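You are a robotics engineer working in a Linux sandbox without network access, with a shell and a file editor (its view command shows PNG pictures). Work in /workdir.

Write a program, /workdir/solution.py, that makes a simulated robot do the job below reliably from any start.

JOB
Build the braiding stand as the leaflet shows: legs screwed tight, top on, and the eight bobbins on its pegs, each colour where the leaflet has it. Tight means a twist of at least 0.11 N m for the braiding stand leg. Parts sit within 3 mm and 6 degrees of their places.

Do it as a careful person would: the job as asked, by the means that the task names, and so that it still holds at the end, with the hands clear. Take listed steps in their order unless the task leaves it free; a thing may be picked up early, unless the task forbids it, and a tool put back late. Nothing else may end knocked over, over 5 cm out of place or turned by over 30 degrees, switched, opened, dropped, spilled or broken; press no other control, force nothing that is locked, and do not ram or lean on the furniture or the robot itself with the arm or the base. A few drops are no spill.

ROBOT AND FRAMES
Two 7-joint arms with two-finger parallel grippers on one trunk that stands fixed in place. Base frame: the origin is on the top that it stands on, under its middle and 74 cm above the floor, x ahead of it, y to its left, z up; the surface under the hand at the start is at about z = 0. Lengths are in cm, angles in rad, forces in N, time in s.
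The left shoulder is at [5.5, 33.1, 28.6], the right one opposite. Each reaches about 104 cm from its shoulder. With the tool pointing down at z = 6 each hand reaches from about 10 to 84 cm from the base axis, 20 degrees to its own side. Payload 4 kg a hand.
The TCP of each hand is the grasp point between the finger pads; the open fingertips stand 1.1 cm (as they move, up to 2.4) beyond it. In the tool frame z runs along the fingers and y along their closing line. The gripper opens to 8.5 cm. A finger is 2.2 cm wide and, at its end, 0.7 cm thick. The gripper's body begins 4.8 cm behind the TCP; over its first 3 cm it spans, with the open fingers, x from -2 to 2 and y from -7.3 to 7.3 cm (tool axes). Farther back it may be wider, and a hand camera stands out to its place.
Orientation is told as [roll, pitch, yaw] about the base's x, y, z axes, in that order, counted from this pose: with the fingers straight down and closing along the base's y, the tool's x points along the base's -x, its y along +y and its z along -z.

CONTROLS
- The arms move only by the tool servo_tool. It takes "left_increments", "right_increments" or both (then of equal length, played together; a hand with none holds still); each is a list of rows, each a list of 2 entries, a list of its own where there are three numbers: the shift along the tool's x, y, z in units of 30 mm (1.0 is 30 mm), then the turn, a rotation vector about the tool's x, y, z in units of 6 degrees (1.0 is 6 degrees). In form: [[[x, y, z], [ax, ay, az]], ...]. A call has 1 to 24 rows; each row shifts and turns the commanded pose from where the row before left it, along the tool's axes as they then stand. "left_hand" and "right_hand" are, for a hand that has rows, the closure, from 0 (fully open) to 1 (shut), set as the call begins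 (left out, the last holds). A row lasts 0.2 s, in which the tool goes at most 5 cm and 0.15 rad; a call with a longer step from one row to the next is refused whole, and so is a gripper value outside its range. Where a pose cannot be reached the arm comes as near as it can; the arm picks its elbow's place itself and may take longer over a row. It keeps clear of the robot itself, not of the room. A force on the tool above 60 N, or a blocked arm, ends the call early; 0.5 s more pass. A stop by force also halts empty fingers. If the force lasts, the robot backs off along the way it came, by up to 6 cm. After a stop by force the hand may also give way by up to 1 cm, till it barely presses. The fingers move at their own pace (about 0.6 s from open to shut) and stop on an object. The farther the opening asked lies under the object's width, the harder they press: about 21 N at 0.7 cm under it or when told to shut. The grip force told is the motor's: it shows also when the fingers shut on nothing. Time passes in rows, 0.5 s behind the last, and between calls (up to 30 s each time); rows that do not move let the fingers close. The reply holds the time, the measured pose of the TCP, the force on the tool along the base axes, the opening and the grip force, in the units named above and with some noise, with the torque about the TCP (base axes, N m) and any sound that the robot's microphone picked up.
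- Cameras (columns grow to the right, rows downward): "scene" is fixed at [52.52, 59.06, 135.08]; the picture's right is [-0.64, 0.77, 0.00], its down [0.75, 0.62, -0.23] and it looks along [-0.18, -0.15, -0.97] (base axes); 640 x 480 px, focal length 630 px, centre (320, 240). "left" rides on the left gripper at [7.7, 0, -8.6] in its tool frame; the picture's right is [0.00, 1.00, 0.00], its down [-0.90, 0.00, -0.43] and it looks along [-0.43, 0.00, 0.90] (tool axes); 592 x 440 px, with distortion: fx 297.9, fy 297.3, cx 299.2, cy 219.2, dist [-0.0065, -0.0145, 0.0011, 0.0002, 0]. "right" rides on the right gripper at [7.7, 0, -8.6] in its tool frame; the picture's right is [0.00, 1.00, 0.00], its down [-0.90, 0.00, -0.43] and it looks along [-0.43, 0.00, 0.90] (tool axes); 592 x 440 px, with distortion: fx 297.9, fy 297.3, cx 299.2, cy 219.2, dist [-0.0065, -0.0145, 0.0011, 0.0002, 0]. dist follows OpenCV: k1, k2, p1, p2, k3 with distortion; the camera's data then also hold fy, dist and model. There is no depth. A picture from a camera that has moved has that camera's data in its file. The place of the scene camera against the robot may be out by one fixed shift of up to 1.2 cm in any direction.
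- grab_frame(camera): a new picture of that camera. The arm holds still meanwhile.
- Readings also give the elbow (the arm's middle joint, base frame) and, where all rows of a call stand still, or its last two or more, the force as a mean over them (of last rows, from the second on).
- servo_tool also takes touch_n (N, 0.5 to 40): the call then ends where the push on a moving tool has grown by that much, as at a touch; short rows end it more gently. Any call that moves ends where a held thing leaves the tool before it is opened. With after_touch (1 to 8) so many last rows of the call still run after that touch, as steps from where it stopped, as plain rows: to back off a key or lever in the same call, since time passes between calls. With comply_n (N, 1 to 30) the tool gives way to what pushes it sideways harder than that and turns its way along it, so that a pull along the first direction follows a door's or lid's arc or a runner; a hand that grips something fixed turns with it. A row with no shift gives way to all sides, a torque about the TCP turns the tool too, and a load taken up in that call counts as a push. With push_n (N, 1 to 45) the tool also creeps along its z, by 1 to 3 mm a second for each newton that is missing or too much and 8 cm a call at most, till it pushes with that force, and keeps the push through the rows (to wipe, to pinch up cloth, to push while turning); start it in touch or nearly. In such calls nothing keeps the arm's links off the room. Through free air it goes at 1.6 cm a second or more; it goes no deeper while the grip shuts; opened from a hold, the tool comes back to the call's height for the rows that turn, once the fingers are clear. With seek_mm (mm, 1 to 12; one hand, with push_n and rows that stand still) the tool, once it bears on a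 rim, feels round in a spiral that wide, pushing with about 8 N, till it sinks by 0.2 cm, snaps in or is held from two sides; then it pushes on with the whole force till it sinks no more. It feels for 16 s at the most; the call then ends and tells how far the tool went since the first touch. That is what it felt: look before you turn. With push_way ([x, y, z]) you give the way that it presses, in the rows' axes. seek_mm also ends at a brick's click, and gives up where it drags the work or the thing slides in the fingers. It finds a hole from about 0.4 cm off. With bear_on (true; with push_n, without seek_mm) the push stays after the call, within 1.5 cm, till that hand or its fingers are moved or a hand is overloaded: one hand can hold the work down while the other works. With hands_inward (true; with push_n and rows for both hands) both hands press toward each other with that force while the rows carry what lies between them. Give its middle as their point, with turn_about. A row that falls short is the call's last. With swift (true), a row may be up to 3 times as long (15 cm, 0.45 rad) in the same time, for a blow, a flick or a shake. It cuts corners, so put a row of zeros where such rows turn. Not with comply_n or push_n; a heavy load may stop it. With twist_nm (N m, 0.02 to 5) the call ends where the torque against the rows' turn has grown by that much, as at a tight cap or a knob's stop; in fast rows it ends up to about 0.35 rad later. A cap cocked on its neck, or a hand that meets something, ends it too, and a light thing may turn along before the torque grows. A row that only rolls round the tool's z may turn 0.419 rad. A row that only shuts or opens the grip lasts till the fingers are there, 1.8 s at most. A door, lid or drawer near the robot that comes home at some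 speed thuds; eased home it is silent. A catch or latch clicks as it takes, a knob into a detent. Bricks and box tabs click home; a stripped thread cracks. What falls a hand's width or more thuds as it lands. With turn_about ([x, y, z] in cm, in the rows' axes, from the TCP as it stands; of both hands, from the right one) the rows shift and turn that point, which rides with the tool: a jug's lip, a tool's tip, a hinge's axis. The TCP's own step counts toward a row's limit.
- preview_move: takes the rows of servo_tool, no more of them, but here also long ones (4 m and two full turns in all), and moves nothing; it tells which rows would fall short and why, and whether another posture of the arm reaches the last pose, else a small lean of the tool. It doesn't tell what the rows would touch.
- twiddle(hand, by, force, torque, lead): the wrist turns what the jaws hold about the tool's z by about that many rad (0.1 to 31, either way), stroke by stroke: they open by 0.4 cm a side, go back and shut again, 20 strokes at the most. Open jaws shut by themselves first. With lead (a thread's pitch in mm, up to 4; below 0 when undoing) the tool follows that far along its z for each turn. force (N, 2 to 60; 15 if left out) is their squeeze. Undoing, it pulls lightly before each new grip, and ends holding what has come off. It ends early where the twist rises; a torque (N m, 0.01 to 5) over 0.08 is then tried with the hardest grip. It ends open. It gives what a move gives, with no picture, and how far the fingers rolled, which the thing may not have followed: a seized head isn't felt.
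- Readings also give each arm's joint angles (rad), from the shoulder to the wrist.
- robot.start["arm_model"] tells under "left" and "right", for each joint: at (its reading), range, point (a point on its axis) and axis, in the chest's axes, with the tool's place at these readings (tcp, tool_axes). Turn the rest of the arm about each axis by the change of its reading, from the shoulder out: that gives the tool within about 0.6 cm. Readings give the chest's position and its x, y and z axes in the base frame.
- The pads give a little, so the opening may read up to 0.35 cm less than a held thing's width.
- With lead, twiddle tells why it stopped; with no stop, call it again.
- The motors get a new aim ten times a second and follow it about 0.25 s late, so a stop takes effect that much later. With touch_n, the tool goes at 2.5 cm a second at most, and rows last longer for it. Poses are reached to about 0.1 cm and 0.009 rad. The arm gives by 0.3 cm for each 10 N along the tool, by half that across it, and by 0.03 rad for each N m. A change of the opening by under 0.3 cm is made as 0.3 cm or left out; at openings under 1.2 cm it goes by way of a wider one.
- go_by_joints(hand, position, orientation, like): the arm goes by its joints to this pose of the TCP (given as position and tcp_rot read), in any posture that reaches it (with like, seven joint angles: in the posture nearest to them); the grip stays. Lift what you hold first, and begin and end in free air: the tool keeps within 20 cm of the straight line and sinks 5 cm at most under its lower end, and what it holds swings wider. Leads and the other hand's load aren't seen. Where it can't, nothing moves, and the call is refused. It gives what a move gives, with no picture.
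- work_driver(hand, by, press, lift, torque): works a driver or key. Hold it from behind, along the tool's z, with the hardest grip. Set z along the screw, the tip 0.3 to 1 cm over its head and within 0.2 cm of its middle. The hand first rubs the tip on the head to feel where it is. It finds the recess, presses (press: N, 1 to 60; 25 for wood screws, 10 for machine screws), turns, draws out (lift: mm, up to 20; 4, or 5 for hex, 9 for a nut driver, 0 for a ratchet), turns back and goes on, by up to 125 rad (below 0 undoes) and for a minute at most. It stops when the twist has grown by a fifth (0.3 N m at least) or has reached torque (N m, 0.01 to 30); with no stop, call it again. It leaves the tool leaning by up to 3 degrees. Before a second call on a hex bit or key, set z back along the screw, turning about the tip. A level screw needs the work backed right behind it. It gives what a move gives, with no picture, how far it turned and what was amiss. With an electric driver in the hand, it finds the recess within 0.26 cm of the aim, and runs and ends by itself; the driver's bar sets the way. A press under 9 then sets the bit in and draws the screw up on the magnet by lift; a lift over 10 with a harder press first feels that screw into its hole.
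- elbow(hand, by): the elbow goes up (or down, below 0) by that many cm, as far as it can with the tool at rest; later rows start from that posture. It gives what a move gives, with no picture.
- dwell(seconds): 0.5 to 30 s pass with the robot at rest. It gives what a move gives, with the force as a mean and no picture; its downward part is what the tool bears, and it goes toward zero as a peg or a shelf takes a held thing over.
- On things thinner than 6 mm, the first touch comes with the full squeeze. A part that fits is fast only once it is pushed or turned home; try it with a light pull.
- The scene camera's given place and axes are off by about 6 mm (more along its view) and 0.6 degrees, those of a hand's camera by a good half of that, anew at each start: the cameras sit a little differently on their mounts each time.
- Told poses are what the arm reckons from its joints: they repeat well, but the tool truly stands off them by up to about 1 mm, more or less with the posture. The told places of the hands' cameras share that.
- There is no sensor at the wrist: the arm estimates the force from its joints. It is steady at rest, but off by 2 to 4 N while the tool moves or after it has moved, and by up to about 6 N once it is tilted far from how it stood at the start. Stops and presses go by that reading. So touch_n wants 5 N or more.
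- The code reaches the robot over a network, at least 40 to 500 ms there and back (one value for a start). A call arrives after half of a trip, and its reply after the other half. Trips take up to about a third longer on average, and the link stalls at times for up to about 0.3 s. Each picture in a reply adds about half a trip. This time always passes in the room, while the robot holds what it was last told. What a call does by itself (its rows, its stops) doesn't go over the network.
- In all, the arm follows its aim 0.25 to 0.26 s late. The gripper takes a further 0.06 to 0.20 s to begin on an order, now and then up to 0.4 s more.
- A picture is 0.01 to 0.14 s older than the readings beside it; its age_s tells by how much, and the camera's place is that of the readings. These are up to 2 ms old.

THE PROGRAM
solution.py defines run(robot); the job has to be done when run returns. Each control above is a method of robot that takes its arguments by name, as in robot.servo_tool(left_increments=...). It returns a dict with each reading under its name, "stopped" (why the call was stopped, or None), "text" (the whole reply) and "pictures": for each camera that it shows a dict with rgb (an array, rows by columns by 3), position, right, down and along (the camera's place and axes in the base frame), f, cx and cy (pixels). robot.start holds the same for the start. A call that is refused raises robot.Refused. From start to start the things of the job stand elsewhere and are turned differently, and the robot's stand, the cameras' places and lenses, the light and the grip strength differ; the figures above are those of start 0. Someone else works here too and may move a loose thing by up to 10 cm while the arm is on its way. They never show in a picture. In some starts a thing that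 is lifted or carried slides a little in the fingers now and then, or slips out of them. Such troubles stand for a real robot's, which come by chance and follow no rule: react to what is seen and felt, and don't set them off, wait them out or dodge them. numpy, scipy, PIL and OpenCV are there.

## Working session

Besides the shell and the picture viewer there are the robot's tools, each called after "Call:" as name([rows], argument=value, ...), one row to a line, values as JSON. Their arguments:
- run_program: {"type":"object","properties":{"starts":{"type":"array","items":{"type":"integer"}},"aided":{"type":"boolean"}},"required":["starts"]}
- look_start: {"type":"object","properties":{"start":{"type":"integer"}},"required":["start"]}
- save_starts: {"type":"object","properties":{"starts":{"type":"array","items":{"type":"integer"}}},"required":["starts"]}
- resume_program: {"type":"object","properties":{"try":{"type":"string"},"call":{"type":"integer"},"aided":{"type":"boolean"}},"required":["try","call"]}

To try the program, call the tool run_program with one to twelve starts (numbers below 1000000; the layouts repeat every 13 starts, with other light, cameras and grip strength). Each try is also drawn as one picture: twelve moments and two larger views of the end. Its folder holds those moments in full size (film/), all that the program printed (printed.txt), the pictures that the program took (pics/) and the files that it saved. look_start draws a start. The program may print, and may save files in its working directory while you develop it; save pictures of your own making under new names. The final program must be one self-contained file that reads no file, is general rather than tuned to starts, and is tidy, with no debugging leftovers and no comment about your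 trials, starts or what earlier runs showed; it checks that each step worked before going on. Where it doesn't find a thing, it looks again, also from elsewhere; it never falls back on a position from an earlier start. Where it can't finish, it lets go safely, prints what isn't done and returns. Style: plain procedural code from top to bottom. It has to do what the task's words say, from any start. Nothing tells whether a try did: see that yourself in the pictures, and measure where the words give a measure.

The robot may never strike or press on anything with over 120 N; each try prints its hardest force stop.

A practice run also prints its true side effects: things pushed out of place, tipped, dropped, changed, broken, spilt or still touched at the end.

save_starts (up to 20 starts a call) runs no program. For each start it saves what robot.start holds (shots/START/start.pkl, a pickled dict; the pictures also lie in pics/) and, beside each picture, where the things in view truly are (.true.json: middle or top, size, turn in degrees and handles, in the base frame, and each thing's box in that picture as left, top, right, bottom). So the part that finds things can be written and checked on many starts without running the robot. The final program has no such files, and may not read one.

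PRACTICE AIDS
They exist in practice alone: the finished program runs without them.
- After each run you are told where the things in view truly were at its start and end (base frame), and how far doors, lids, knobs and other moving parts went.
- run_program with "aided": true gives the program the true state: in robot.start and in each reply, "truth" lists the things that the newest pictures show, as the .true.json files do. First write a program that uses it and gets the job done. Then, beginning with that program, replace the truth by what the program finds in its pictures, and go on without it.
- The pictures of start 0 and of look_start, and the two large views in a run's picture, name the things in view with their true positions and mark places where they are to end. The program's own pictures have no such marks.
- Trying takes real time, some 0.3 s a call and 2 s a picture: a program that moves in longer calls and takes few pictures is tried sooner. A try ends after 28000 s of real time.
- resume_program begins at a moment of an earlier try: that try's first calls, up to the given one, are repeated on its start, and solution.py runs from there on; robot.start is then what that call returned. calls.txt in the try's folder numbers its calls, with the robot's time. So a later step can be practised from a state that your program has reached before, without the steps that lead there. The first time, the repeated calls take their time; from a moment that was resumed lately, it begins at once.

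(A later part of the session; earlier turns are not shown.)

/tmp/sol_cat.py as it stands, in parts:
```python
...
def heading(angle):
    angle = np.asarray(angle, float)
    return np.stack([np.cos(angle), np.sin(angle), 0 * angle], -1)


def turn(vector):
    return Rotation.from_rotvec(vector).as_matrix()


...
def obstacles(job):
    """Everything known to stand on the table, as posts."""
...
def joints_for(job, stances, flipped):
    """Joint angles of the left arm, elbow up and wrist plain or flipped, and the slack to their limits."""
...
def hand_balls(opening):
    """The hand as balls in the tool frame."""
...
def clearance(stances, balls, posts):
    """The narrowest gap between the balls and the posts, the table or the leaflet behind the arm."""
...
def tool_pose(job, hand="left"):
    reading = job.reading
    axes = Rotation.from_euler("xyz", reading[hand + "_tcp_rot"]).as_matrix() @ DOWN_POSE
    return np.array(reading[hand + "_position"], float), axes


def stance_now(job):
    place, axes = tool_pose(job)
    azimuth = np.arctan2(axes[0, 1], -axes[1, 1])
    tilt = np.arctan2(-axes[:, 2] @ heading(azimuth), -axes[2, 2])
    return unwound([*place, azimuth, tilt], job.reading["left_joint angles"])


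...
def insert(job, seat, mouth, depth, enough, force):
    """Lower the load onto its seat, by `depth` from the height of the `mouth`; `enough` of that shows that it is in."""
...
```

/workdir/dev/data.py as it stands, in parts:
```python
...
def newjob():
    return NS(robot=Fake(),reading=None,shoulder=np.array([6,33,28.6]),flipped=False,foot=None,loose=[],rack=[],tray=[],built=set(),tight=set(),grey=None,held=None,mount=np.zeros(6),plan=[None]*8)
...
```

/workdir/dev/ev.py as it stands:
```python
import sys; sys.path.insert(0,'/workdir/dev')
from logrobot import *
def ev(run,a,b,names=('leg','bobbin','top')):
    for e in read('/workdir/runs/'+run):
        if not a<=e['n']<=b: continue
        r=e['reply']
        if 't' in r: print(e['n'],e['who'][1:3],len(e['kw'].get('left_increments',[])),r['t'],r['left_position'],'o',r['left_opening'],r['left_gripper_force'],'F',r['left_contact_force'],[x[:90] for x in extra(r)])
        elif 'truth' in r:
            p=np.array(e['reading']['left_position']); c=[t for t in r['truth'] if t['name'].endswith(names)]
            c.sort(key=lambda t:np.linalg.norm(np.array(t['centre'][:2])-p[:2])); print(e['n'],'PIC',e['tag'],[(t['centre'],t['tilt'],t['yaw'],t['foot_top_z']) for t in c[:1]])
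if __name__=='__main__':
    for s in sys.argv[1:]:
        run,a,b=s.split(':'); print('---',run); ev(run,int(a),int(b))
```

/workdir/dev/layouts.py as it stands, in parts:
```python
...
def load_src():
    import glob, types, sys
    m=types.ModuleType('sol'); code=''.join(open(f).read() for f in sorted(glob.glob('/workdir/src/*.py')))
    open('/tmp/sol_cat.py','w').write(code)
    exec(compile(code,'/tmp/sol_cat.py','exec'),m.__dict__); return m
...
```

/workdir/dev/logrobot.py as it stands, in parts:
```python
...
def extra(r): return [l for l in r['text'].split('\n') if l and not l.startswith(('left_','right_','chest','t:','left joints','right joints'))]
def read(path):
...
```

View /workdir/v/a.png

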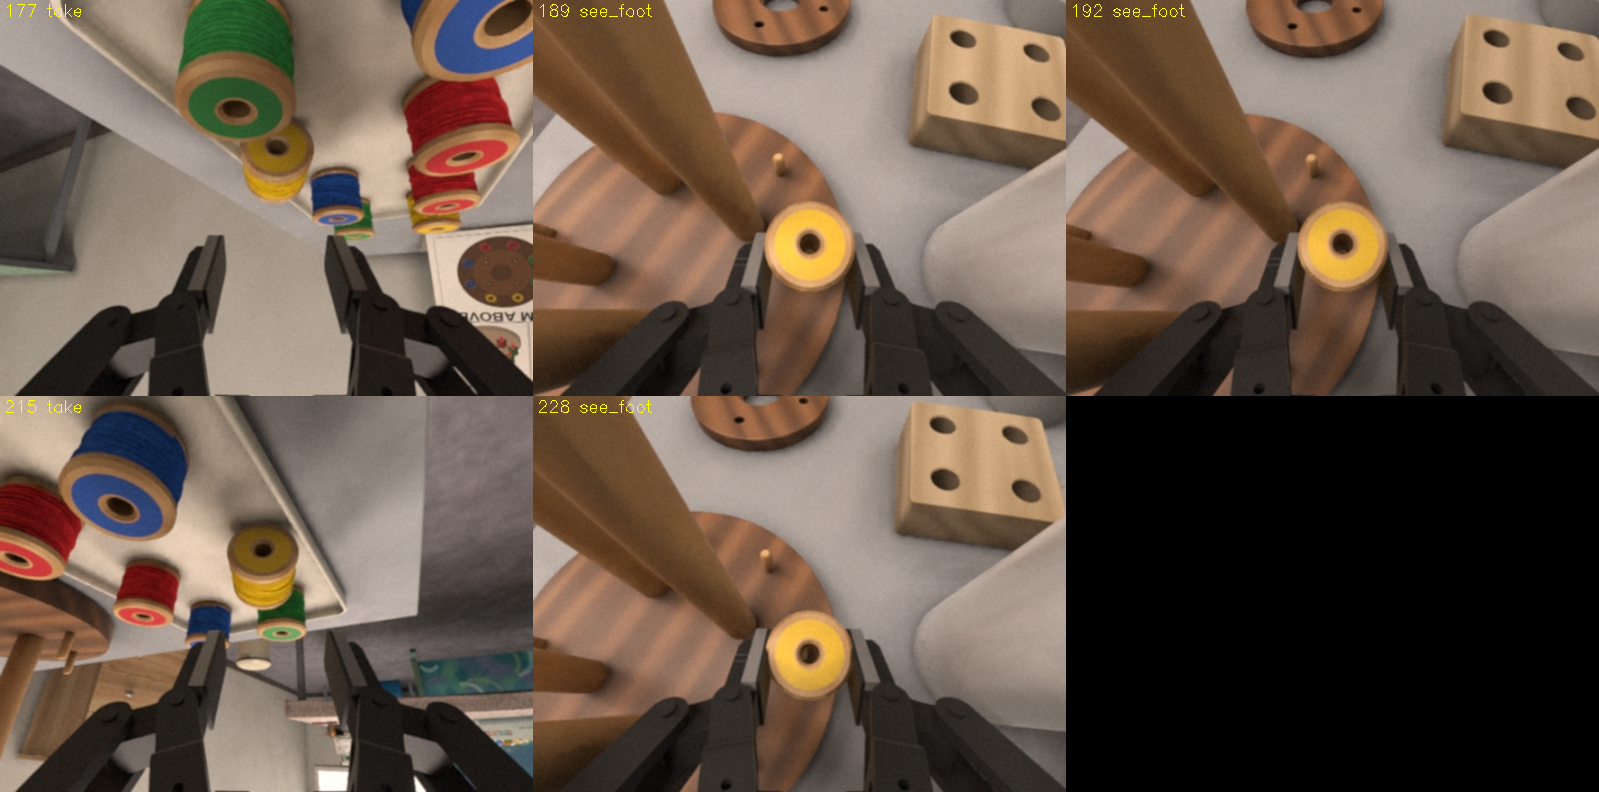

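```bash
cd /workdir; sed -n 159,173p runs/021_start604/out.txt | cut -c1-200; sed -n 234,256p runs/021_start604/out.txt | cut -c1-200| grep -v " 1\.  \]$"; python dev/ev.py 021_start604:268:289 021_start604:388:402 021_start604:414:433 | cut -c1-200 | grep -v "survey"
```

```text
[268] stock [('bobbin', 1), ('bobbin', 2), ('bobbin', 3), ('bobbin', 4), ('leg', 0), ('leg', 1), ('leg', 2), ('leg', 3)] [('tw', [31.9, 13.6, 0.8], 1.0), ('br', [24.0, 58.9, 2.1], 1.0), ('bg', [10.0, 
[268] choose [(np.float64(-99.0), [13.67, 67.15, 3.77, -1.17, -0.6], False), (np.float64(-99.0), [13.67, 67.15, 3.77, -1.17, -0.6], True)]
[268] choose [(np.float64(0.8), [14.97, 66.72, 3.68, 0.4, 0.7], False), (np.float64(0.69), [14.85, 66.67, 3.78, 0.4, 0.59], True)]
[268] choose [(np.float64(0.36), [13.42, 66.06, 3.91, -2.74, 0.42], False), (np.float64(0.36), [13.42, 66.06, 3.91, -2.74, 0.42], True)]
[268] plan 0 red 18.57 [14.97 66.72  3.68  0.4   0.7 ] False
[271] bobbin red [0.68] tint 0.63 157 [14.   66.21  2.03] [0.91 0.41 0.07]
[275] peg 0 [39.18 39.08  5.    2.02 -0.81] 0.56
[279] load 0.47 110 [-0.08 -0.18 -1.78] [ 1.3 -1.6]
[279] foot 0.59 414 0.89 [30.03 36.97  0.  ] -0.3
[282] load 0.44 114 [-0.07  0.02 -0.69] [ 1.1 -0.8]
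[282] foot 0.59 443 0.89 [30.03 36.96  0.  ] -0.3
[286] sunk 2.48 of 2.3999999999999995 [-0.5, 0.6, 3.9] False
[289] foot 0.53 618 0.82 [30.05 36.96  0.  ] -0.4
[289] seat bobbin 0.19 116 0.07 [ 0.09 -0.11  0.01] [0. 0.]
[289] Trouble in mount_bobbin: the bobbin does not sit where it belongs
[388] stock [('bobbin', 0), ('bobbin', 1), ('bobbin', 2), ('bobbin', 3), ('bobbin', 4), ('bobbin', 6), ('bobbin', 7), ('leg', 0), ('leg', 1), ('leg', 2), ('leg', 3)] [('tw', [31.9, 13.6, 0.8], 1.0), (
[388] choose [(np.float64(-2.2), [5.52, 54.13, 3.47, 0.86, 0.3], False), (np.float64(-2.56), [5.8, 54.46, 3.26, -2.28, -0.6], True)]
[388] choose [(np.float64(-99.0), [5.52, 53.51, 3.48, -0.71, 0.26], False), (np.float64(-99.0), [5.52, 53.51, 3.48, -0.71, 0.26], True)]
[388] choose [(np.float64(-99.0), [5.19, 53.8, 3.54, 2.43, 0.02], False), (np.float64(-99.0), [5.19, 53.8, 3.54, 2.43, 0.02], True)]
[388] plan 5 green 13.8 [ 5.52 54.13  3.47  0.86  0.3 ] False
[391] bobbin green [0.53] tint 0.93 166 [ 4.74 54.25  1.68] [ 0.81 -0.58 -0.02]
[396] choose [(np.float64(-4.96), [25.01, 65.29, 2.91, 3.14, -1.2], False), (np.float64(-7.92), [25.3, 57.71, 2.96, 2.58, -1.2], True)]
[402] Trouble in mount_bobbin: the bobbin needs another grip
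[402] == mount_bobbin (5,) 1087.2
[414] foot 0.7 3816 0.88 [29.84 36.55  0.  ] -3.6
[414] top wood [0.86, 0.86, 0.86] tint 0.98 535 [31.9  13.62  0.8 ] [ 0. -0.  1.]
[414] bobbin green [0.35] tint 0.69 315 [23.55 65.39  1.89] [0. 0. 1.]
[414] bobbin green [0.6, 0.62, 0.34] tint 0.59 302 [23.47 65.27  2.17] [-0.   -1.    0.03]
[414] stock [('bobbin', 0), ('bobbin', 1), ('bobbin', 2), ('bobbin', 3), ('bobbin', 4), ('bobbin', 6), ('bobbin', 7), ('leg', 0), ('leg', 1), ('leg', 2), ('leg', 3)] [('tw', [31.9, 13.6, 0.8], 1.0), (
[414] choose [(np.float64(-2.2), [24.38, 65.26, 3.89, -3.14, -0.6], False), (np.float64(-2.2), [24.38, 65.26, 3.89, -3.14, -0.6], True)]
[414] choose [(np.float64(0.07), [23.47, 65.1, 4.16, -1.57, 0.11], False), (np.float64(-0.11), [23.47, 64.77, 4.09, -1.57, 0.32], True)]
[414] choose [(np.float64(0.8), [23.48, 66.42, 3.68, 1.57, 0.8], False), (np.float64(-99.0), [23.47, 65.54, 4.15, 1.57, 0.17], True)]
[414] plan 5 green 16.8 [23.48 66.42  3.68  1.57  0.8 ] False
[417] bobbin green [0.74] tint 0.54 153 [23.44 65.32  2.12] [0.02 1.   0.06]
[420] peg 5 [25.9  26.66  5.06  1.68 -0.7 ] 0.53
[421] Trouble in mount_bobbin: it found no way there; nothing moved
[421] == mount_bobbin (5,) 1129.8
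[432] Trouble in mount_bobbin: the arm stopped on its way: stopped in row 7 (left hand): the arm was blocked (forearm on something outside); the commanded pose is now the measured one
--- 021_start604
268 PIC  [([24.0, 58.9, 2.1], 0, 16.0, [0.4, 3.8])]
269 ['snd', 'set_opening'] 1 816.5 [18.99, 57.73, 32.19] o 4.79 0.0 F [0.0, 1.0, 0.6] []
270 ['snd', 'follow'] 9 819.3 [15.02, 66.84, 8.7] o 4.79 0.0 F [-0.3, 0.7, 0.4] []
271 PIC  [([14.0, 66.2, 2.2], 90, -65.0, [-0.3, 4.7])]
272 ['snd', 'glide'] 2 821.3 [14.99, 66.6, 8.74] o 4.79 0.0 F [0.0, 1.4, -0.2] []
273 ['snd', 'glide'] 4 823.0 [14.89, 66.6, 3.61] o 4.79 0.0 F [-1.2, 0.5, 0.5] []
274 ['snd', 'set_opening'] 1 825.0 [14.87, 66.67, 3.74] o 3.6 33.5 F [-1.7, 0.4, 2.7] []
275 ['snd', 'glide'] 4 826.7 [14.9, 66.64, 8.69] o 3.6 33.3 F [-0.5, 0.6, -1.7] []
276 ['snd', 'follow'] 18 831.2 [50.43, 37.62, 26.58] o 3.6 33.3 F [-1.6, 0.3, -0.2] []
277 ['travel', 'mount_bobbin'] 0 834.8 [65.24, 38.99, 47.74] o 3.6 33.2 F [-2.0, -0.8, -0.5] []
278 ['snd', 'follow'] 21 840.6 [39.24, 39.25, 8.99] o 3.6 32.9 F [1.6, -1.2, -1.4] []
279 PIC  [([38.8, 40.1, 7.9], 179, -9.0, [6.2, 9.7])]
280 ['snd', 'glide'] 2 842.6 [39.24, 39.2, 9.87] o 3.6 33.0 F [1.3, -0.3, -1.4] []
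281 ['snd', 'glide'] 2 843.9 [39.22, 39.2, 9.91] o 3.6 32.9 F [-0.1, -0.1, -1.2] []
282 PIC  [([38.8, 40.0, 8.8], 178, -9.0, [7.0, 10.6])]
283 ['snd', 'glide'] 2 846.0 [39.22, 39.21, 10.39] o 3.6 33.3 F [1.2, 0.0, -1.6] []
284 ['snd', 'glide'] 2 847.2 [39.3, 39.15, 10.47] o 3.6 32.9 F [1.0, -0.6, -1.5] []
285 ['snd', 'glide'] 2 848.5 [39.3, 39.27, 10.37] o 3.6 32.8 F [1.4, -0.5, -1.2] []
286 ['snd', 'glide'] 8 851.1 [39.3, 39.23, 7.43] o 3.6 33.2 F [-0.5, 0.6, 3.9] []
287 ['snd', 'set_opening'] 1 852.9 [39.32, 39.25, 7.32] o 4.19 0.0 F [-0.4, 0.9, 1.1] []
288 ['snd', 'glide'] 4 854.5 [39.29, 39.17, 11.88] o 4.19 0.1 F [1.1, 0.7, -1.6] []
289 PIC  [([40.2, 38.6, 4.0], 90, 36.0, [1.5, 6.5])]
--- 021_start604
388 PIC  [([5.1, 53.9, 1.8], 90, 57.0, [-0.4, 4.0])]
389 ['snd', 'set_opening'] 1 1060.6 [18.99, 57.78, 31.76] o 4.85 0.0 F [0.2, 1.1, 0.4] []
390 ['snd', 'follow'] 8 1063.1 [5.48, 54.13, 8.44] o 4.85 0.0 F [-0.8, 0.7, 0.2] []
391 PIC  [([5.1, 53.9, 1.8], 90, 57.0, [-0.4, 4.0])]
392 ['snd', 'glide'] 2 1065.1 [4.9, 54.79, 8.61] o 4.85 0.1 F [0.5, -0.6, 0.5] []
393 ['snd', 'glide'] 4 1066.8 [4.84, 54.64, 3.59] o 4.85 0.1 F [-0.2, 0.3, 1.2] []
394 ['snd', 'glide'] 2 1068.1 [4.89, 54.76, 3.63] o 4.85 0.0 F [-0.6, 0.8, 0.4] []
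395 ['snd', 'set_opening'] 1 1069.4 [4.85, 54.77, 3.62] o 3.4 23.7 F [-0.7, 1.7, 0.4] []
396 ['snd', 'glide'] 4 1071.1 [4.86, 54.78, 8.62] o 3.4 23.5 F [0.2, 1.4, -1.2] []
397 ['snd', 'follow'] 24 1077.3 [20.5, 63.23, 8.13] o 3.4 23.6 F [-0.2, 0.9, -2.2] []
398 ['snd', 'follow'] 6 1079.4 [24.93, 65.18, 7.9] o 3.4 23.0 F [0.3, -0.1, -0.4] []
399 ['snd', 'glide'] 2 1080.7 [25.06, 65.31, 7.9] o 3.4 24.5 F [0.6, -0.5, -0.7] []
400 ['snd', 'glide'] 12 1084.0 [25.5, 65.27, 5.13] o 3.4 23.3 F [0.9, 0.7, -1.5] ['the left upper arm leant on something, up to 70 N', 'hardest press of base, trunk or arm so far: 69 N', 'stops so far
401 ['snd', 'set_opening'] 1 1085.5 [25.5, 65.27, 5.13] o 4.88 0.1 F [0.9, 0.7, -0.8] ['hardest press of base, trunk or arm so far: 69 N', 'stops so far: 1']
402 ['snd', 'glide'] 4 1087.2 [25.52, 65.29, 10.18] o 4.88 0.1 F [-0.2, 1.2, -1.6] ['hardest press of base, trunk or arm so far: 69 N', 'stops so far: 1']
--- 021_start604
414 PIC  [([23.4, 65.3, 2.2], 90, 0.0, [0.2, 4.2])]
415 ['snd', 'set_opening'] 1 1116.4 [17.06, 58.75, 31.94] o 4.85 0.0 F [0.6, 0.1, 0.3] ['hardest press of base, trunk or arm so far: 69 N', 'stops so far: 1']
416 ['snd', 'follow'] 8 1119.0 [23.5, 66.37, 8.56] o 4.85 0.0 F [-0.7, -1.1, 0.2] ['hardest press of base, trunk or arm so far: 69 N', 'stops so far: 1']
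417 PIC  [([23.4, 65.3, 2.2], 90, 0.0, [0.2, 4.2])]
418 ['snd', 'glide'] 4 1121.4 [23.45, 66.36, 3.77] o 4.85 0.1 F [-0.6, 0.1, 1.0] ['hardest press of base, trunk or arm so far: 69 N', 'stops so far: 1']
419 ['snd', 'set_opening'] 1 1123.4 [23.41, 66.37, 3.8] o 3.6 33.1 F [-0.5, -0.1, 1.4] ['hardest press of base, trunk or arm so far: 69 N', 'stops so far: 1']
420 ['snd', 'glide'] 4 1125.1 [23.4, 66.36, 8.8] o 3.6 32.7 F [-0.6, 0.6, -0.6] ['hardest press of base, trunk or arm so far: 69 N', 'stops so far: 1']
421 ['snd', 'follow'] 19 1129.8 [50.38, 37.56, 26.63] o 3.6 32.4 F [-0.1, 0.3, 0.0] ['hardest press of base, trunk or arm so far: 69 N', 'stops so far: 1']
422 ['snd', 'glide'] 3 1131.7 [50.43, 37.49, 29.63] o 3.6 33.3 F [-1.2, 1.1, -1.0] ['hardest press of base, trunk or arm so far: 69 N', 'stops so far: 1']
423 ['snd', 'follow'] 19 1136.4 [23.43, 66.4, 8.77] o 3.6 33.1 F [-0.3, 0.4, 0.4] ['hardest press of base, trunk or arm so far: 69 N', 'stops so far: 1']
424 ['snd', 'glide'] 12 1140.0 [23.39, 66.5, 3.79] o 3.6 33.4 F [-1.2, 0.4, 2.1] ['hardest press of base, trunk or arm so far: 69 N', 'stops so far: 1', 'stopped in row 12 (left hand): the force on th
425 ['snd', 'set_opening'] 1 1141.3 [23.39, 66.5, 3.77] o 4.79 0.1 F [-1.1, 0.4, 1.3] ['hardest press of base, trunk or arm so far: 69 N', 'stops so far: 1']
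426 ['snd', 'glide'] 4 1143.0 [23.48, 66.48, 8.79] o 4.79 0.1 F [-0.2, 1.3, -1.3] ['hardest press of base, trunk or arm so far: 69 N', 'stops so far: 1']
427 ['snd', 'set_opening'] 1 1144.5 [23.49, 66.49, 8.78] o 8.48 0.1 F [-0.1, 1.3, -1.3] ['hardest press of base, trunk or arm so far: 69 N', 'stops so far: 1']
428 ['snd', 'follow'] 15 1148.5 [31.11, 34.15, 32.01] o 8.48 0.0 F [0.3, 0.3, 0.8] ['hardest press of base, trunk or arm so far: 69 N', 'stops so far: 1']
429 PIC  [([33.2, 32.6, 11.4], 0, 175.0, [1.1, 21.8])]
430 ['snd', 'follow'] 9 1151.9 [21.24, 13.13, 35.99] o 8.48 0.1 F [0.0, 1.4, 0.2] ['hardest press of base, trunk or arm so far: 69 N', 'stops so far: 1']
431 PIC  [([31.8, 13.6, 0.8], 0, 109.0, [0.0, 1.6])]
432 ['snd', 'follow'] 7 1154.8 [9.29, 10.42, 36.19] o 8.48 0.2 F [0.0, -0.2, -0.4] ['the left forearm leant on something, up to 62 N', 'hardest press of base, trunk or arm so far: 69 N', 'stops so far
433 ['snd', 'set_opening'] 1 1155.8 [9.3, 10.42, 36.19] o 8.48 0.0 F [-0.1, -0.2, -0.4] ['the left forearm leant on something, up to 7 N', 'hardest press of base, trunk or arm so far: 69 N', 'stops so
```

```bash
cd /workdir; grep -E "foot|pull|^\[[0-9]+\] ==" runs/021_start607/out.txt | cut -c1-120 | head -60
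```

```text
[2] == get_bearings () 4.4
[11] foot 0.77 326 0.88 [24.68 37.85 -0.19] -0.2
[17] == read_leaflet () 38.3
[19] == draw_foot (array([27.73181034, 39.30716957,  0.        ]),) 42.8
[19] pull [3.24 1.33 0.  ]
[22] foot 0.64 264 0.73 [24.45 37.97  0.  ] -0.1
[28] foot 0.64 308 0.75 [27.39 39.14  0.  ] -0.4
[28] == mount_leg (1,) 55.6
[38] foot 0.71 316 0.87 [27.45 39.2   0.  ] -0.3
[42] foot 0.71 314 0.87 [27.43 39.18  0.  ] -0.4
[59] foot 0.7 442 0.87 [27.24 39.23  0.  ] -0.2
[59] == mount_leg (0,) 182.3
[71] foot 0.7 326 0.87 [27.27 39.21  0.  ] -0.1
[75] foot 0.66 308 0.87 [27.26 39.23  0.  ] -0.3
[88] foot 0.66 461 0.88 [27.39 39.17  0.  ] -1.2
[88] == mount_leg (2,) 305.8
[100] foot 0.68 417 0.88 [27.42 39.16  0.  ] -1.1
[103] foot 0.69 406 0.89 [27.37 39.16  0.  ] -1.1
[118] foot 0.67 588 0.87 [27.34 39.11  0.  ] -1.1
[118] == mount_leg (3,) 432.1
[128] foot 0.65 543 0.88 [27.35 39.13  0.  ] -1.1
[132] foot 0.61 507 0.89 [27.34 39.14  0.  ] -1.2
[147] foot 0.66 650 0.87 [27.35 39.08  0.  ] -1.4
[147] == mount_bobbin (4,) 554.9
[159] == mount_bobbin (4,) 580.3
[172] foot 0.68 1888 0.86 [27.37 39.08  0.  ] -1.4
[186] foot 0.67 273 0.88 [27.39 38.96  0.  ] -1.5
[188] foot 0.68 275 0.86 [27.37 38.96  0.  ] -1.5
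[193] foot 0.68 359 0.86 [27.38 38.98  0.  ] -1.4
[193] == mount_bobbin (3,) 653.4
[193] == mount_bobbin (3,) 653.4
[207] foot 0.69 2372 0.83 [31.57 35.62  0.  ] 28.1
[207] == mount_bobbin (3,) 682.5
[218] foot 0.7 2386 0.87 [31.57 35.57  0.  ] 28.1
[218] == mount_bobbin (3,) 704.4
[229] foot 0.68 2282 0.86 [31.57 35.58  0.  ] 28.2
[229] == mount_bobbin (3,) 726.7
[242] foot 0.7 2398 0.87 [31.56 35.59  0.  ] 28.1
[242] == mount_bobbin (3,) 752.4
[255] foot 0.7 2348 0.86 [31.57 35.6   0.  ] 28.2
[255] == mount_bobbin (3,) 778.3
[268] foot 0.7 2314 0.87 [31.56 35.59  0.  ] 28.2
```

```bash
cd /workdir; cat > dev/ev2.py <<'E'
import sys; sys.path.insert(0,'/workdir/dev')
from logrobot import *
for s in sys.argv[1:]:
    run,a,b=s.split(':'); print('---',run)
    for e in read('/workdir/runs/'+run):
        if not int(a)<=e['n']<=int(b): continue
        r=e['reply']
        if 't' in r: print(e['n'],e['who'][2],len(e['kw'].get('left_increments',[])),r['t'],np.round(r['left_position'],1),np.round(r['left_joint angles'],2),'E',np.round(r['left_elbow']),'F',np.round(r['left_contact_force']),[x[:60] for x in extra(r) if 'so far' not in x])
        elif 'truth' in r: print(e['n'],'PIC',[(t['centre'],t['yaw']) for t in r['truth'] if t['name'].endswith(('foot','base'))])
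E
python dev/ev2.py 021_start607:189:207 021_start604:390:440
```

```text
--- 021_start607
189 glide 2 648.1 [18.8 34.5  8.1] [ 0.85  0.8  -0.3   2.48 -2.42 -0.92 -0.3 ] E [26. 11. 58.] F [-1. -1.  2.] []
190 glide 8 650.7 [18.8 34.5  5.3] [ 0.88  0.9  -0.26  2.48 -2.35 -0.84 -0.38] E [27.  8. 55.] F [-1. -0.  3.] ['stopped in row 8 (left hand): the force on the tool changed ']
191 set_opening 1 651.9 [18.8 34.5  5.3] [ 0.88  0.9  -0.26  2.48 -2.35 -0.84 -0.38] E [27.  8. 55.] F [-1. -0.  2.] []
192 glide 4 653.4 [18.8 34.5  9.8] [ 0.83  0.73 -0.33  2.49 -2.46 -0.96 -0.26] E [25. 13. 60.] F [-1. -1.  2.] []
193 PIC [([27.4, 39.1, 2.3], 89.0)]
194 set_opening 1 655.0 [18.7 34.5  9.8] [ 0.83  0.74 -0.33  2.49 -2.47 -0.96 -0.26] E [25. 13. 60.] F [-4. -1.  1.] []
195 glide 3 656.4 [18.7 34.5 12.8] [ 0.8   0.62 -0.38  2.48 -2.54 -1.06 -0.16] E [23. 16. 63.] F [-3. -2.  0.] []
196 set_opening 1 657.7 [18.8 34.4 12.7] [ 0.8   0.62 -0.37  2.48 -2.54 -1.06 -0.17] E [23. 16. 63.] F [ 0. -2. -1.] []
197 follow 24 663.6 [56.9 38.6 43. ] [ 0.17 -0.04  0.02  2.29 -0.91 -0.6   0.68] E [ 4. 34. 71.] F [-1.  2.  1.] []
198 follow 5 666.1 [65.2 39.2 47.8] [ 0.06  0.06  0.19  2.08  0.07 -0.38 -0.07] E [ 9. 33. 71.] F [-0.  1. -0.] []
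199 survey 0 669.5 [50.3 37.5 26.7] [-0.08  0.06  0.02  2.08 -0.01  0.48  0.02] E [ 9. 34. 71.] F [1. 2. 0.] []
200 follow 6 671.4 [30.6 37.3 32. ] [-0.11 -0.13  0.06  1.94  0.    1.34 -0.01] E [ 0. 33. 70.] F [ 1.  0. -0.] []
201 PIC [([31.6, 35.6, 2.3], 118.0)]
202 follow 9 674.4 [23.7 15.2 36. ] [ 0.29 -0.15 -0.4   1.81 -0.06  1.48  0.1 ] E [-0. 35. 70.] F [ 0. -0.  1.] []
203 PIC [([31.6, 35.6, 2.3], 118.0)]
204 follow 6 676.8 [10.8 10.6 36. ] [ 0.51 -0.24 -0.62  1.84 -0.14  1.5   0.27] E [-3. 39. 69.] F [ 0. -0.  0.] []
205 PIC [([31.6, 35.6, 2.3], 118.0)]
206 follow 21 682.5 [19.  57.8 31.8] [-0.44 -0.09  0.61  1.89  0.05  1.32 -0.06] E [ 3. 32. 71.] F [ 1.  0. -0.] []
207 PIC [([31.6, 35.6, 2.3], 118.0)]
--- 021_start604
390 follow 8 1063.1 [ 5.5 54.1  8.4] [-0.83  0.48  0.72  2.37 -0.2   0.66  0.85] E [19. 48. 66.] F [-1.  1.  0.] []
391 PIC [([29.8, 36.5, 2.3], 86.0)]
392 glide 2 1065.1 [ 4.9 54.8  8.6] [-0.88  0.49  0.73  2.34 -0.23  0.69  0.84] E [18. 49. 66.] F [ 0. -1.  0.] []
393 glide 4 1066.8 [ 4.8 54.6  3.6] [-1.    0.63  0.59  2.37 -0.36  0.51  0.93] E [19. 54. 62.] F [-0.  0.  1.] []
394 glide 2 1068.1 [ 4.9 54.8  3.6] [-1.    0.63  0.59  2.37 -0.36  0.52  0.92] E [19. 54. 62.] F [-1.  1.  0.] []
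395 set_opening 1 1069.4 [ 4.8 54.8  3.6] [-0.99  0.63  0.6   2.37 -0.36  0.51  0.92] E [19. 54. 62.] F [-1.  2.  0.] []
396 glide 4 1071.1 [ 4.9 54.8  8.6] [-0.88  0.49  0.73  2.34 -0.22  0.69  0.82] E [18. 49. 66.] F [ 0.  1. -1.] []
397 follow 24 1077.3 [20.5 63.2  8.1] [ 0.2   1.36  1.42  1.96 -0.61  1.08 -1.39] E [47. 26. 37.] F [-0.  1. -2.] []
398 follow 6 1079.4 [24.9 65.2  7.9] [-0.02  1.64  1.42  1.35 -0.44  1.69 -1.78] E [48. 35. 25.] F [ 0. -0. -0.] []
399 glide 2 1080.7 [25.1 65.3  7.9] [-0.02  1.65  1.43  1.35 -0.44  1.69 -1.79] E [48. 35. 25.] F [ 1. -0. -1.] []
400 glide 12 1084.0 [25.5 65.3  5.1] [-0.04  1.62  1.3   1.32 -0.4   1.65 -1.9 ] E [48. 36. 26.] F [ 1.  1. -2.] ['the left upper arm leant on something, up to 70 N', 'stopped in row 9 (left hand): the arm was blocked (upper arm']
401 set_opening 1 1085.5 [25.5 65.3  5.1] [-0.04  1.62  1.3   1.32 -0.41  1.65 -1.9 ] E [48. 36. 26.] F [ 1.  1. -1.] []
402 glide 4 1087.2 [25.5 65.3 10.2] [-0.03  1.53  1.34  1.36 -0.34  1.66 -1.85] E [48. 35. 29.] F [-0.  1. -2.] []
403 set_opening 1 1088.5 [25.5 65.3 10.2] [-0.03  1.54  1.34  1.36 -0.34  1.66 -1.85] E [48. 35. 29.] F [-0.  1. -2.] []
404 glide 3 1090.0 [25.4 65.2 13.1] [-0.02  1.49  1.36  1.37 -0.3   1.67 -1.82] E [48. 35. 31.] F [ 1.  2. -2.] []
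405 set_opening 1 1091.3 [25.4 65.2 13.1] [-0.02  1.49  1.36  1.37 -0.3   1.67 -1.82] E [48. 35. 31.] F [ 1.  2. -2.] []
406 follow 24 1097.2 [30.2 39.5 32.1] [ 2.14  0.18  2.62  1.95 -0.1   1.36  0.24] E [ 3. 25. 70.] F [0. 2. 1.] []
407 follow 1 1098.3 [30.2 39.5 32.1] [ 2.14  0.18  2.62  1.95 -0.1   1.36  0.24] E [ 3. 25. 70.] F [-0.  2.  1.] []
408 PIC [([29.8, 36.5, 2.3], 86.0)]
409 follow 9 1101.7 [25.1 16.9 35.8] [ 2.55  0.35  2.32  1.85 -0.25  1.55  0.51] E [-5. 23. 68.] F [0. 2. 0.] []
410 PIC [([29.8, 36.5, 2.3], 86.0)]
411 follow 6 1104.5 [12.7 11.1 36. ] [ 2.79  0.6   2.38  1.88 -0.41  1.7   0.9 ] E [-16.  23.  63.] F [1. 1. 2.] []
412 PIC [([29.8, 36.5, 2.3], 86.0)]
413 follow 24 1111.0 [17.1 58.8 31.9] [ 1.24  0.1   2.56  1.89 -0.06  1.33  0.16] E [ 9. 29. 70.] F [ 1. -0.  1.] []
414 PIC [([29.8, 36.5, 2.3], 86.0)]
415 set_opening 1 1116.4 [17.1 58.8 31.9] [ 1.24  0.1   2.56  1.89 -0.06  1.33  0.16] E [ 9. 29. 70.] F [1. 0. 0.] []
416 follow 8 1119.0 [23.5 66.4  8.6] [ 1.55 -1.07  2.58  1.34  0.15  1.58 -0.53] E [ 7. 70. 49.] F [-1. -1.  0.] []
417 PIC [([29.8, 36.5, 2.3], 86.0)]
418 glide 4 1121.4 [23.4 66.4  3.8] [ 1.57 -1.15  2.61  1.33  0.19  1.52 -0.5 ] E [ 8. 71. 46.] F [-1.  0.  1.] []
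419 set_opening 1 1123.4 [23.4 66.4  3.8] [ 1.57 -1.15  2.61  1.33  0.19  1.51 -0.5 ] E [ 8. 71. 46.] F [-0. -0.  1.] []
420 glide 4 1125.1 [23.4 66.4  8.8] [ 1.56 -1.06  2.59  1.34  0.15  1.59 -0.51] E [ 7. 70. 49.] F [-1.  1. -1.] []
421 follow 19 1129.8 [50.4 37.6 26.6] [ 1.85 -0.12  1.9   2.11  0.28  0.48 -0.23] E [ 9. 37. 70.] F [-0.  0.  0.] []
422 glide 3 1131.7 [50.4 37.5 29.6] [ 1.58 -0.01  1.71  2.04 -0.    0.58  0.04] E [ 7. 33. 71.] F [-1.  1. -1.] []
423 follow 19 1136.4 [23.4 66.4  8.8] [ 1.54 -1.08  2.55  1.34  0.18  1.59 -0.54] E [ 7. 70. 49.] F [-0.  0.  0.] []
424 glide 12 1140.0 [23.4 66.5  3.8] [ 1.56 -1.16  2.58  1.33  0.21  1.52 -0.52] E [ 7. 71. 46.] F [-1.  0.  2.] ['stopped in row 12 (left hand): the force on the tool changed']
425 set_opening 1 1141.3 [23.4 66.5  3.8] [ 1.56 -1.16  2.58  1.33  0.21  1.52 -0.52] E [ 7. 71. 46.] F [-1.  0.  1.] []
426 glide 4 1143.0 [23.5 66.5  8.8] [ 1.54 -1.08  2.54  1.33  0.19  1.6  -0.55] E [ 7. 70. 49.] F [-0.  1. -1.] []
427 set_opening 1 1144.5 [23.5 66.5  8.8] [ 1.54 -1.08  2.54  1.33  0.19  1.6  -0.55] E [ 7. 70. 49.] F [-0.  1. -1.] []
428 follow 15 1148.5 [31.1 34.2 32. ] [ 1.81  0.33  2.28  1.96 -0.25  1.41  0.5 ] E [ 4. 19. 68.] F [0. 0. 1.] []
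429 PIC [([29.8, 36.5, 2.3], 86.0)]
430 follow 9 1151.9 [21.2 13.1 36. ] [ 2.37  0.59  2.29  1.85 -0.44  1.7   0.86] E [-10.  15.  63.] F [0. 1. 0.] []
431 PIC [([29.8, 36.5, 2.3], 86.0)]
432 follow 7 1154.8 [ 9.3 10.4 36.2] [ 2.77  0.71  2.41  1.88 -0.47  1.81  1.09] E [-19.  21.  60.] F [ 0. -0. -0.] ['the left forearm leant on something, up to 62 N', 'stopped in row 7 (left hand): the arm was blocked (forearm o']
433 set_opening 1 1155.8 [ 9.3 10.4 36.2] [ 2.77  0.71  2.41  1.88 -0.47  1.81  1.09] E [-19.  21.  60.] F [-0. -0. -0.] ['the left forearm leant on something, up to 7 N']
434 glide 3 1157.3 [ 9.2 10.4 39.2] [ 2.77  0.68  2.44  1.79 -0.45  1.88  1.07] E [-19.  22.  61.] F [0. 0. 1.] []
435 glide 1 1158.5 [ 9.2 10.4 39.2] [ 2.77  0.68  2.44  1.79 -0.45  1.88  1.07] E [-18.  22.  61.] F [0. 0. 0.] []
436 attempt 0 1166.8 [50.3 37.6 26.8] [ 0.02  0.06  0.13  2.08 -0.03  0.49  0.03] E [ 9. 34. 71.] F [-1. -0.  1.] []
437 set_opening 1 1167.9 [50.3 37.6 26.7] [ 0.02  0.06  0.13  2.08 -0.03  0.49  0.03] E [ 9. 34. 71.] F [-1. -0.  1.] []
438 follow 7 1170.2 [30.  39.9 32. ] [-0.05 -0.15  0.2   1.95  0.03  1.33 -0.03] E [-0. 33. 70.] F [1. 1. 0.] []
439 PIC [([29.8, 36.5, 2.3], 86.0)]
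440 follow 9 1173.6 [25.5 17.2 35.9] [ 0.35 -0.14 -0.27  1.81 -0.04  1.47  0.07] E [ 0. 36. 70.] F [-1.  1. -0.] []
```

```bash
cd /workdir; export OMP_NUM_THREADS=1; cat > dev/t_elbow.py <<'E'
import sys; sys.path.insert(0,'/workdir/dev')
from data import *
m=load_src()
for run in sys.argv[1:]:
    job=newjob(); rows=[]
    for e in read('/workdir/runs/'+run):
        r=e['reply']
        if 't' not in r: continue
        job.reading=r; q=np.array(r['left_joint angles']); s=m.stance_now(job); j=m.joints_for(job,s,q[5]<0)[0][0]
        el=job.shoulder+m.UPPER_ARM*(np.sin(j[1])*m.heading(-j[0])+np.cos(j[1])*m.UP)
        rows.append((e['n'],np.linalg.norm(el-r['left_elbow']),el[2]-r['left_elbow'][2],q[2],j[1],r['left_elbow'][2],e['who'][2:5],[x[:50] for x in extra(r) if 'leant' in x]))
    a=np.array([r[:6] for r in rows]); k=a[:,1].argmax()
    print(run,'maxdev %.0f at %d'%(a[k,1],a[k,0]),rows[k][6],'maxdrop %.1f'%a[:,2].max(),'max|j3| %.2f'%abs(a[:,3]).max(),'maxlean %.2f'%a[:,4].max(),'minz %.0f'%a[:,5].min(),'n(drop>2)',(a[:,2]>2).sum(),'n(drop>4)',(a[:,2]>4).sum(),[(r[0],r[7]) for r in rows if r[7]])
E
python dev/t_elbow.py 020_start400 020_start411 $(for s in 600 601 602 603 604 605 606 607 608 609 610 611; do echo 021_start$s; done)
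cat > dev/t_path.py <<'E'
import sys; sys.path.insert(0,'/workdir/dev')
from data import *
m=load_src()
run,n=sys.argv[1],int(sys.argv[2]); L=read('/workdir/runs/'+run); job=newjob()
job.reading=L[n-1]['reading']; job.foot=NS(place=np.array([27.38,38.98,0]),axes=m.turn([0,0,np.radians(-1.4)])); job.built={('leg',k) for k in range(4)}|{('bobbin',4)}
p,a=m.tool_pose(job); out=[]
for sh,tu in [m.STILL]+L[n]['kw']['left_increments']:
    p=p+a@np.array(sh)*3; a=a@m.turn(np.array(tu)*np.radians(6))
    az=np.arctan2(a[0,1],-a[1,1]); t=np.arctan2(-a[:,2]@m.heading(az),-a[2,2]); s=np.array([*p,az,t])
    print(s.round(2),m.clearance(s,m.hand_balls(job.reading['left_opening']),m.obstacles(job)).round(2),m.clearance(s,m.hand_balls(4.2),m.obstacles(job)).round(2))
E
python dev/t_path.py 021_start607 197
```

```text
020_start400 maxdev 10 at 46 ['start_leg', 'mount_leg', 'attempt'] maxdrop 1.2 max|j3| 0.80 maxlean 1.24 minz 42 n(drop>2) 0 n(drop>4) 0 []
020_start411 maxdev 38 at 50 ['attempt', 'logged', 'run'] maxdrop 15.9 max|j3| 1.03 maxlean 1.01 minz 51 n(drop>2) 3 n(drop>4) 2 []
021_start600 maxdev 38 at 51 ['attempt', 'logged', 'att'] maxdrop 15.8 max|j3| 1.10 maxlean 1.25 minz 42 n(drop>2) 4 n(drop>4) 4 []
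021_start601 maxdev 30 at 51 ['attempt', 'logged', 'att'] maxdrop 9.9 max|j3| 1.36 maxlean 1.26 minz 41 n(drop>2) 12 n(drop>4) 4 []
021_start602 maxdev 23 at 52 ['attempt', 'logged', 'att'] maxdrop 5.8 max|j3| 1.12 maxlean 1.26 minz 41 n(drop>2) 4 n(drop>4) 2 []
021_start603 maxdev 19 at 8 ['follow', 'go_round', 'travel'] maxdrop 3.5 max|j3| 0.87 maxlean 1.13 minz 46 n(drop>2) 11 n(drop>4) 0 []
021_start604 maxdev 44 at 50 ['attempt', 'logged', 'att'] maxdrop 22.7 max|j3| 2.62 maxlean 1.30 minz 25 n(drop>2) 41 n(drop>4) 19 [(400, ['the left upper arm leant on something, up to 70 N']), (432, ['the left forearm leant on something, up to 62 N']), (433, ['the left forearm leant on something, up to 7 N'])]
021_start605 maxdev 25 at 112 ['set_opening', 'tighten_leg', 'mount_leg'] maxdrop 6.4 max|j3| 1.16 maxlean 1.22 minz 43 n(drop>2) 6 n(drop>4) 4 []
021_start606 maxdev 39 at 53 ['attempt', 'logged', 'att'] maxdrop 17.3 max|j3| 1.07 maxlean 1.01 minz 50 n(drop>2) 12 n(drop>4) 4 []
021_start607 maxdev 31 at 51 ['attempt', 'logged', 'att'] maxdrop 10.9 max|j3| 1.10 maxlean 1.31 minz 39 n(drop>2) 2 n(drop>4) 2 []
021_start608 maxdev 25 at 118 ['set_opening', 'tighten_leg', 'mount_leg'] maxdrop 6.5 max|j3| 1.05 maxlean 1.24 minz 42 n(drop>2) 12 n(drop>4) 2 []
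021_start609 maxdev 10 at 194 ['glide', 'settle', 'line_up'] maxdrop 1.6 max|j3| 0.79 maxlean 1.11 minz 46 n(drop>2) 0 n(drop>4) 0 []
021_start610 maxdev 19 at 8 ['follow', 'go_round', 'travel'] maxdrop 3.3 max|j3| 0.95 maxlean 0.94 minz 53 n(drop>2) 11 n(drop>4) 0 []
021_start611 maxdev 30 at 49 ['set_opening', 'tighten_leg', 'mount_leg'] maxdrop 10.1 max|j3| 1.10 maxlean 1.21 minz 43 n(drop>2) 3 n(drop>4) 2 []
[18.78 34.35 12.73  1.53 -0.88] [-1.19] [0.26]
[19.32 34.32 13.52  1.52 -0.89] [-1.05] [-0.31]
[19.86 34.29 14.3   1.5  -0.9 ] [-0.53] [-0.87]
[20.4  34.27 15.09  1.49 -0.91] [0.02] [-1.41]
[20.95 34.24 15.89  1.47 -0.92] [0.58] [-1.23]
[21.68 34.2  16.94  1.45 -0.93] [1.32] [-0.78]
[22.82 34.14 18.61  1.42 -0.95] [1.75] [0.37]
[23.63 34.1  19.78  1.39 -0.97] [1.13] [0.71]
[24.2  34.07 20.61  1.38 -0.97] [0.78] [0.12]
[24.2  34.07 20.61  1.38 -0.97] [0.78] [0.12]
[24.99 34.17 21.15  1.35 -0.98] [0.19] [-0.62]
[25.78 34.28 21.68  1.33 -0.99] [-0.27] [-1.31]
[26.56 34.38 22.21  1.3  -1.  ] [-0.04] [-0.99]
[27.35 34.48 22.75  1.27 -1.01] [-0.43] [-0.56]
[28.13 34.59 23.28  1.25 -1.02] [0.11] [-0.53]
[28.98 34.7  23.85  1.22 -1.02] [0.79] [0.05]
[30.64 34.92 24.98  1.17 -1.04] [2.47] [1.69]
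[33.87 35.35 27.18  1.06 -1.07] [4.33] [3.84]
[37.17 35.79 29.42  0.96 -1.11] [7.02] [6.8]
[40.48 36.23 31.66  0.85 -1.14] [9.53] [9.53]
[43.78 36.67 33.91  0.74 -1.18] [11.41] [11.41]
[47.08 37.1  36.15  0.63 -1.21] [10.78] [10.78]
[50.39 37.54 38.39  0.53 -1.24] [10.34] [10.34]
[53.69 37.98 40.64  0.42 -1.28] [10.54] [10.54]
[56.99 38.42 42.88  0.31 -1.31] [11.56] [11.56]
```

```bash
cd /workdir; export OMP_NUM_THREADS=1; cat > dev/t_slips.py <<'E'
import sys; sys.path.insert(0,'/workdir/dev')
from data import *
for d in sorted(glob.glob('/workdir/runs/01[2-9]_*')+glob.glob('/workdir/runs/02*')):
    if not os.path.exists(d+'/log.pk'): continue
    L=read(d); out=open(d+'/out.txt').read() if os.path.exists(d+'/out.txt') else ''
    inj={int(a):b for a,b in re.findall(r"\[(\d+)\] !! slip of \('(\w+)",out)}
    for i,e in enumerate(L):
        r=e['reply']; nat='t' in r and r.get('stopped') and 'left the tool' in r['text']
        if nat or e['n'] in inj:
            if inj.get(e['n'])=='top': continue
            odd={}
            for f in L[i+1:i+16]:
                for t in f['reply'].get('truth') or []:
                    if t['name'].startswith('braid') and 5<t['tilt']<175 or 'bobbin' in t['name'] and 5<t['tilt']<175: odd[(t['name'][-6:],)]=(t['centre'],t['tilt'])
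            print(d[-12:],e['n'],'NAT' if nat else 'inj',[w for w in e['who'] if w.startswith(('pick','mount','take','place'))][:1],np.round(e['reading']['left_position'],0),list(odd.items()))
E
python dev/t_slips.py
```

```text
013_start205 266 NAT [] [14. 60.  9.] []
013_start209 130 NAT [] [33. 65.  8.] []
013_start210 283 NAT [] [36. 19. 27.] []
013_start211 258 NAT [] [18. 64.  9.] [(('bobbin',), ([25.0, 56.3, 2.2], 90))]
015_start300 279 NAT ['pick_bobbin'] [21. 65.  8.] []
019_start500 37 NAT ['pick_bobbin'] [16. 65.  9.] [(('bobbin',), ([87.2, 37.3, -60.7], 90))]
021_start600 160 inj ['mount_bobbin'] [17. 45. 22.] [(('bobbin',), ([17.4, 46.3, 1.8], 90))]
021_start600 207 inj ['mount_bobbin'] [25. 53.  9.] [(('bobbin',), ([23.6, 50.7, 2.6], 74))]
021_start601 159 inj ['mount_bobbin'] [27. 61.  9.] [(('bobbin',), ([30.2, 66.2, 2.2], 90))]
021_start602 222 inj [] [30. 49.  9.] []
021_start602 262 inj ['mount_bobbin'] [37. 50.  9.] []
021_start603 239 inj ['mount_bobbin'] [36. 41. 10.] [(('bobbin',), ([43.7, 37.7, 1.8], 90))]
021_start603 321 inj ['mount_bobbin'] [33. 51.  9.] [(('bobbin',), ([31.0, 47.2, 1.8], 90))]
021_start604 253 inj ['mount_bobbin'] [23. 57.  9.] [(('bobbin',), ([14.0, 66.2, 2.2], 90))]
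021_start604 373 inj ['mount_bobbin'] [18. 40. 22.] [(('bobbin',), ([5.1, 53.9, 1.8], 90))]
021_start605 190 inj ['mount_bobbin'] [23. 51.  9.] []
021_start605 291 inj ['mount_bobbin'] [30. 57.  9.] [(('bobbin',), ([35.8, 60.9, 2.2], 90))]
021_start606 184 inj ['mount_bobbin'] [12. 55.  9.] [(('bobbin',), ([12.1, 51.4, 1.8], 90))]
021_start606 251 inj ['mount_bobbin'] [29. 54.  9.] []
021_start607 157 inj ['mount_bobbin'] [19. 46. 10.] [(('bobbin',), ([21.8, 55.5, 2.2], 90))]
021_start608 191 inj ['mount_bobbin'] [18. 37.  9.] [(('bobbin',), ([19.4, 38.8, 4.0], 90))]
021_start608 214 NAT ['mount_bobbin'] [40. 39. 21.] [(('bobbin',), ([41.8, 41.2, 1.8], 90))]
021_start608 353 inj ['mount_bobbin'] [19. 40. 23.] [(('bobbin',), ([3.0, 55.4, 1.8], 90))]
021_start609 164 inj ['mount_bobbin'] [18. 37. 23.] []
021_start609 271 inj ['mount_bobbin'] [37. 40. 10.] []
021_start610 180 inj ['mount_bobbin'] [18. 49. 10.] [(('bobbin',), ([10.7, 38.1, 1.8], 90))]
021_start611 177 inj [] [18. 44.  8.] []
021_start611 218 inj ['mount_bobbin'] [31. 49. 10.] []
```

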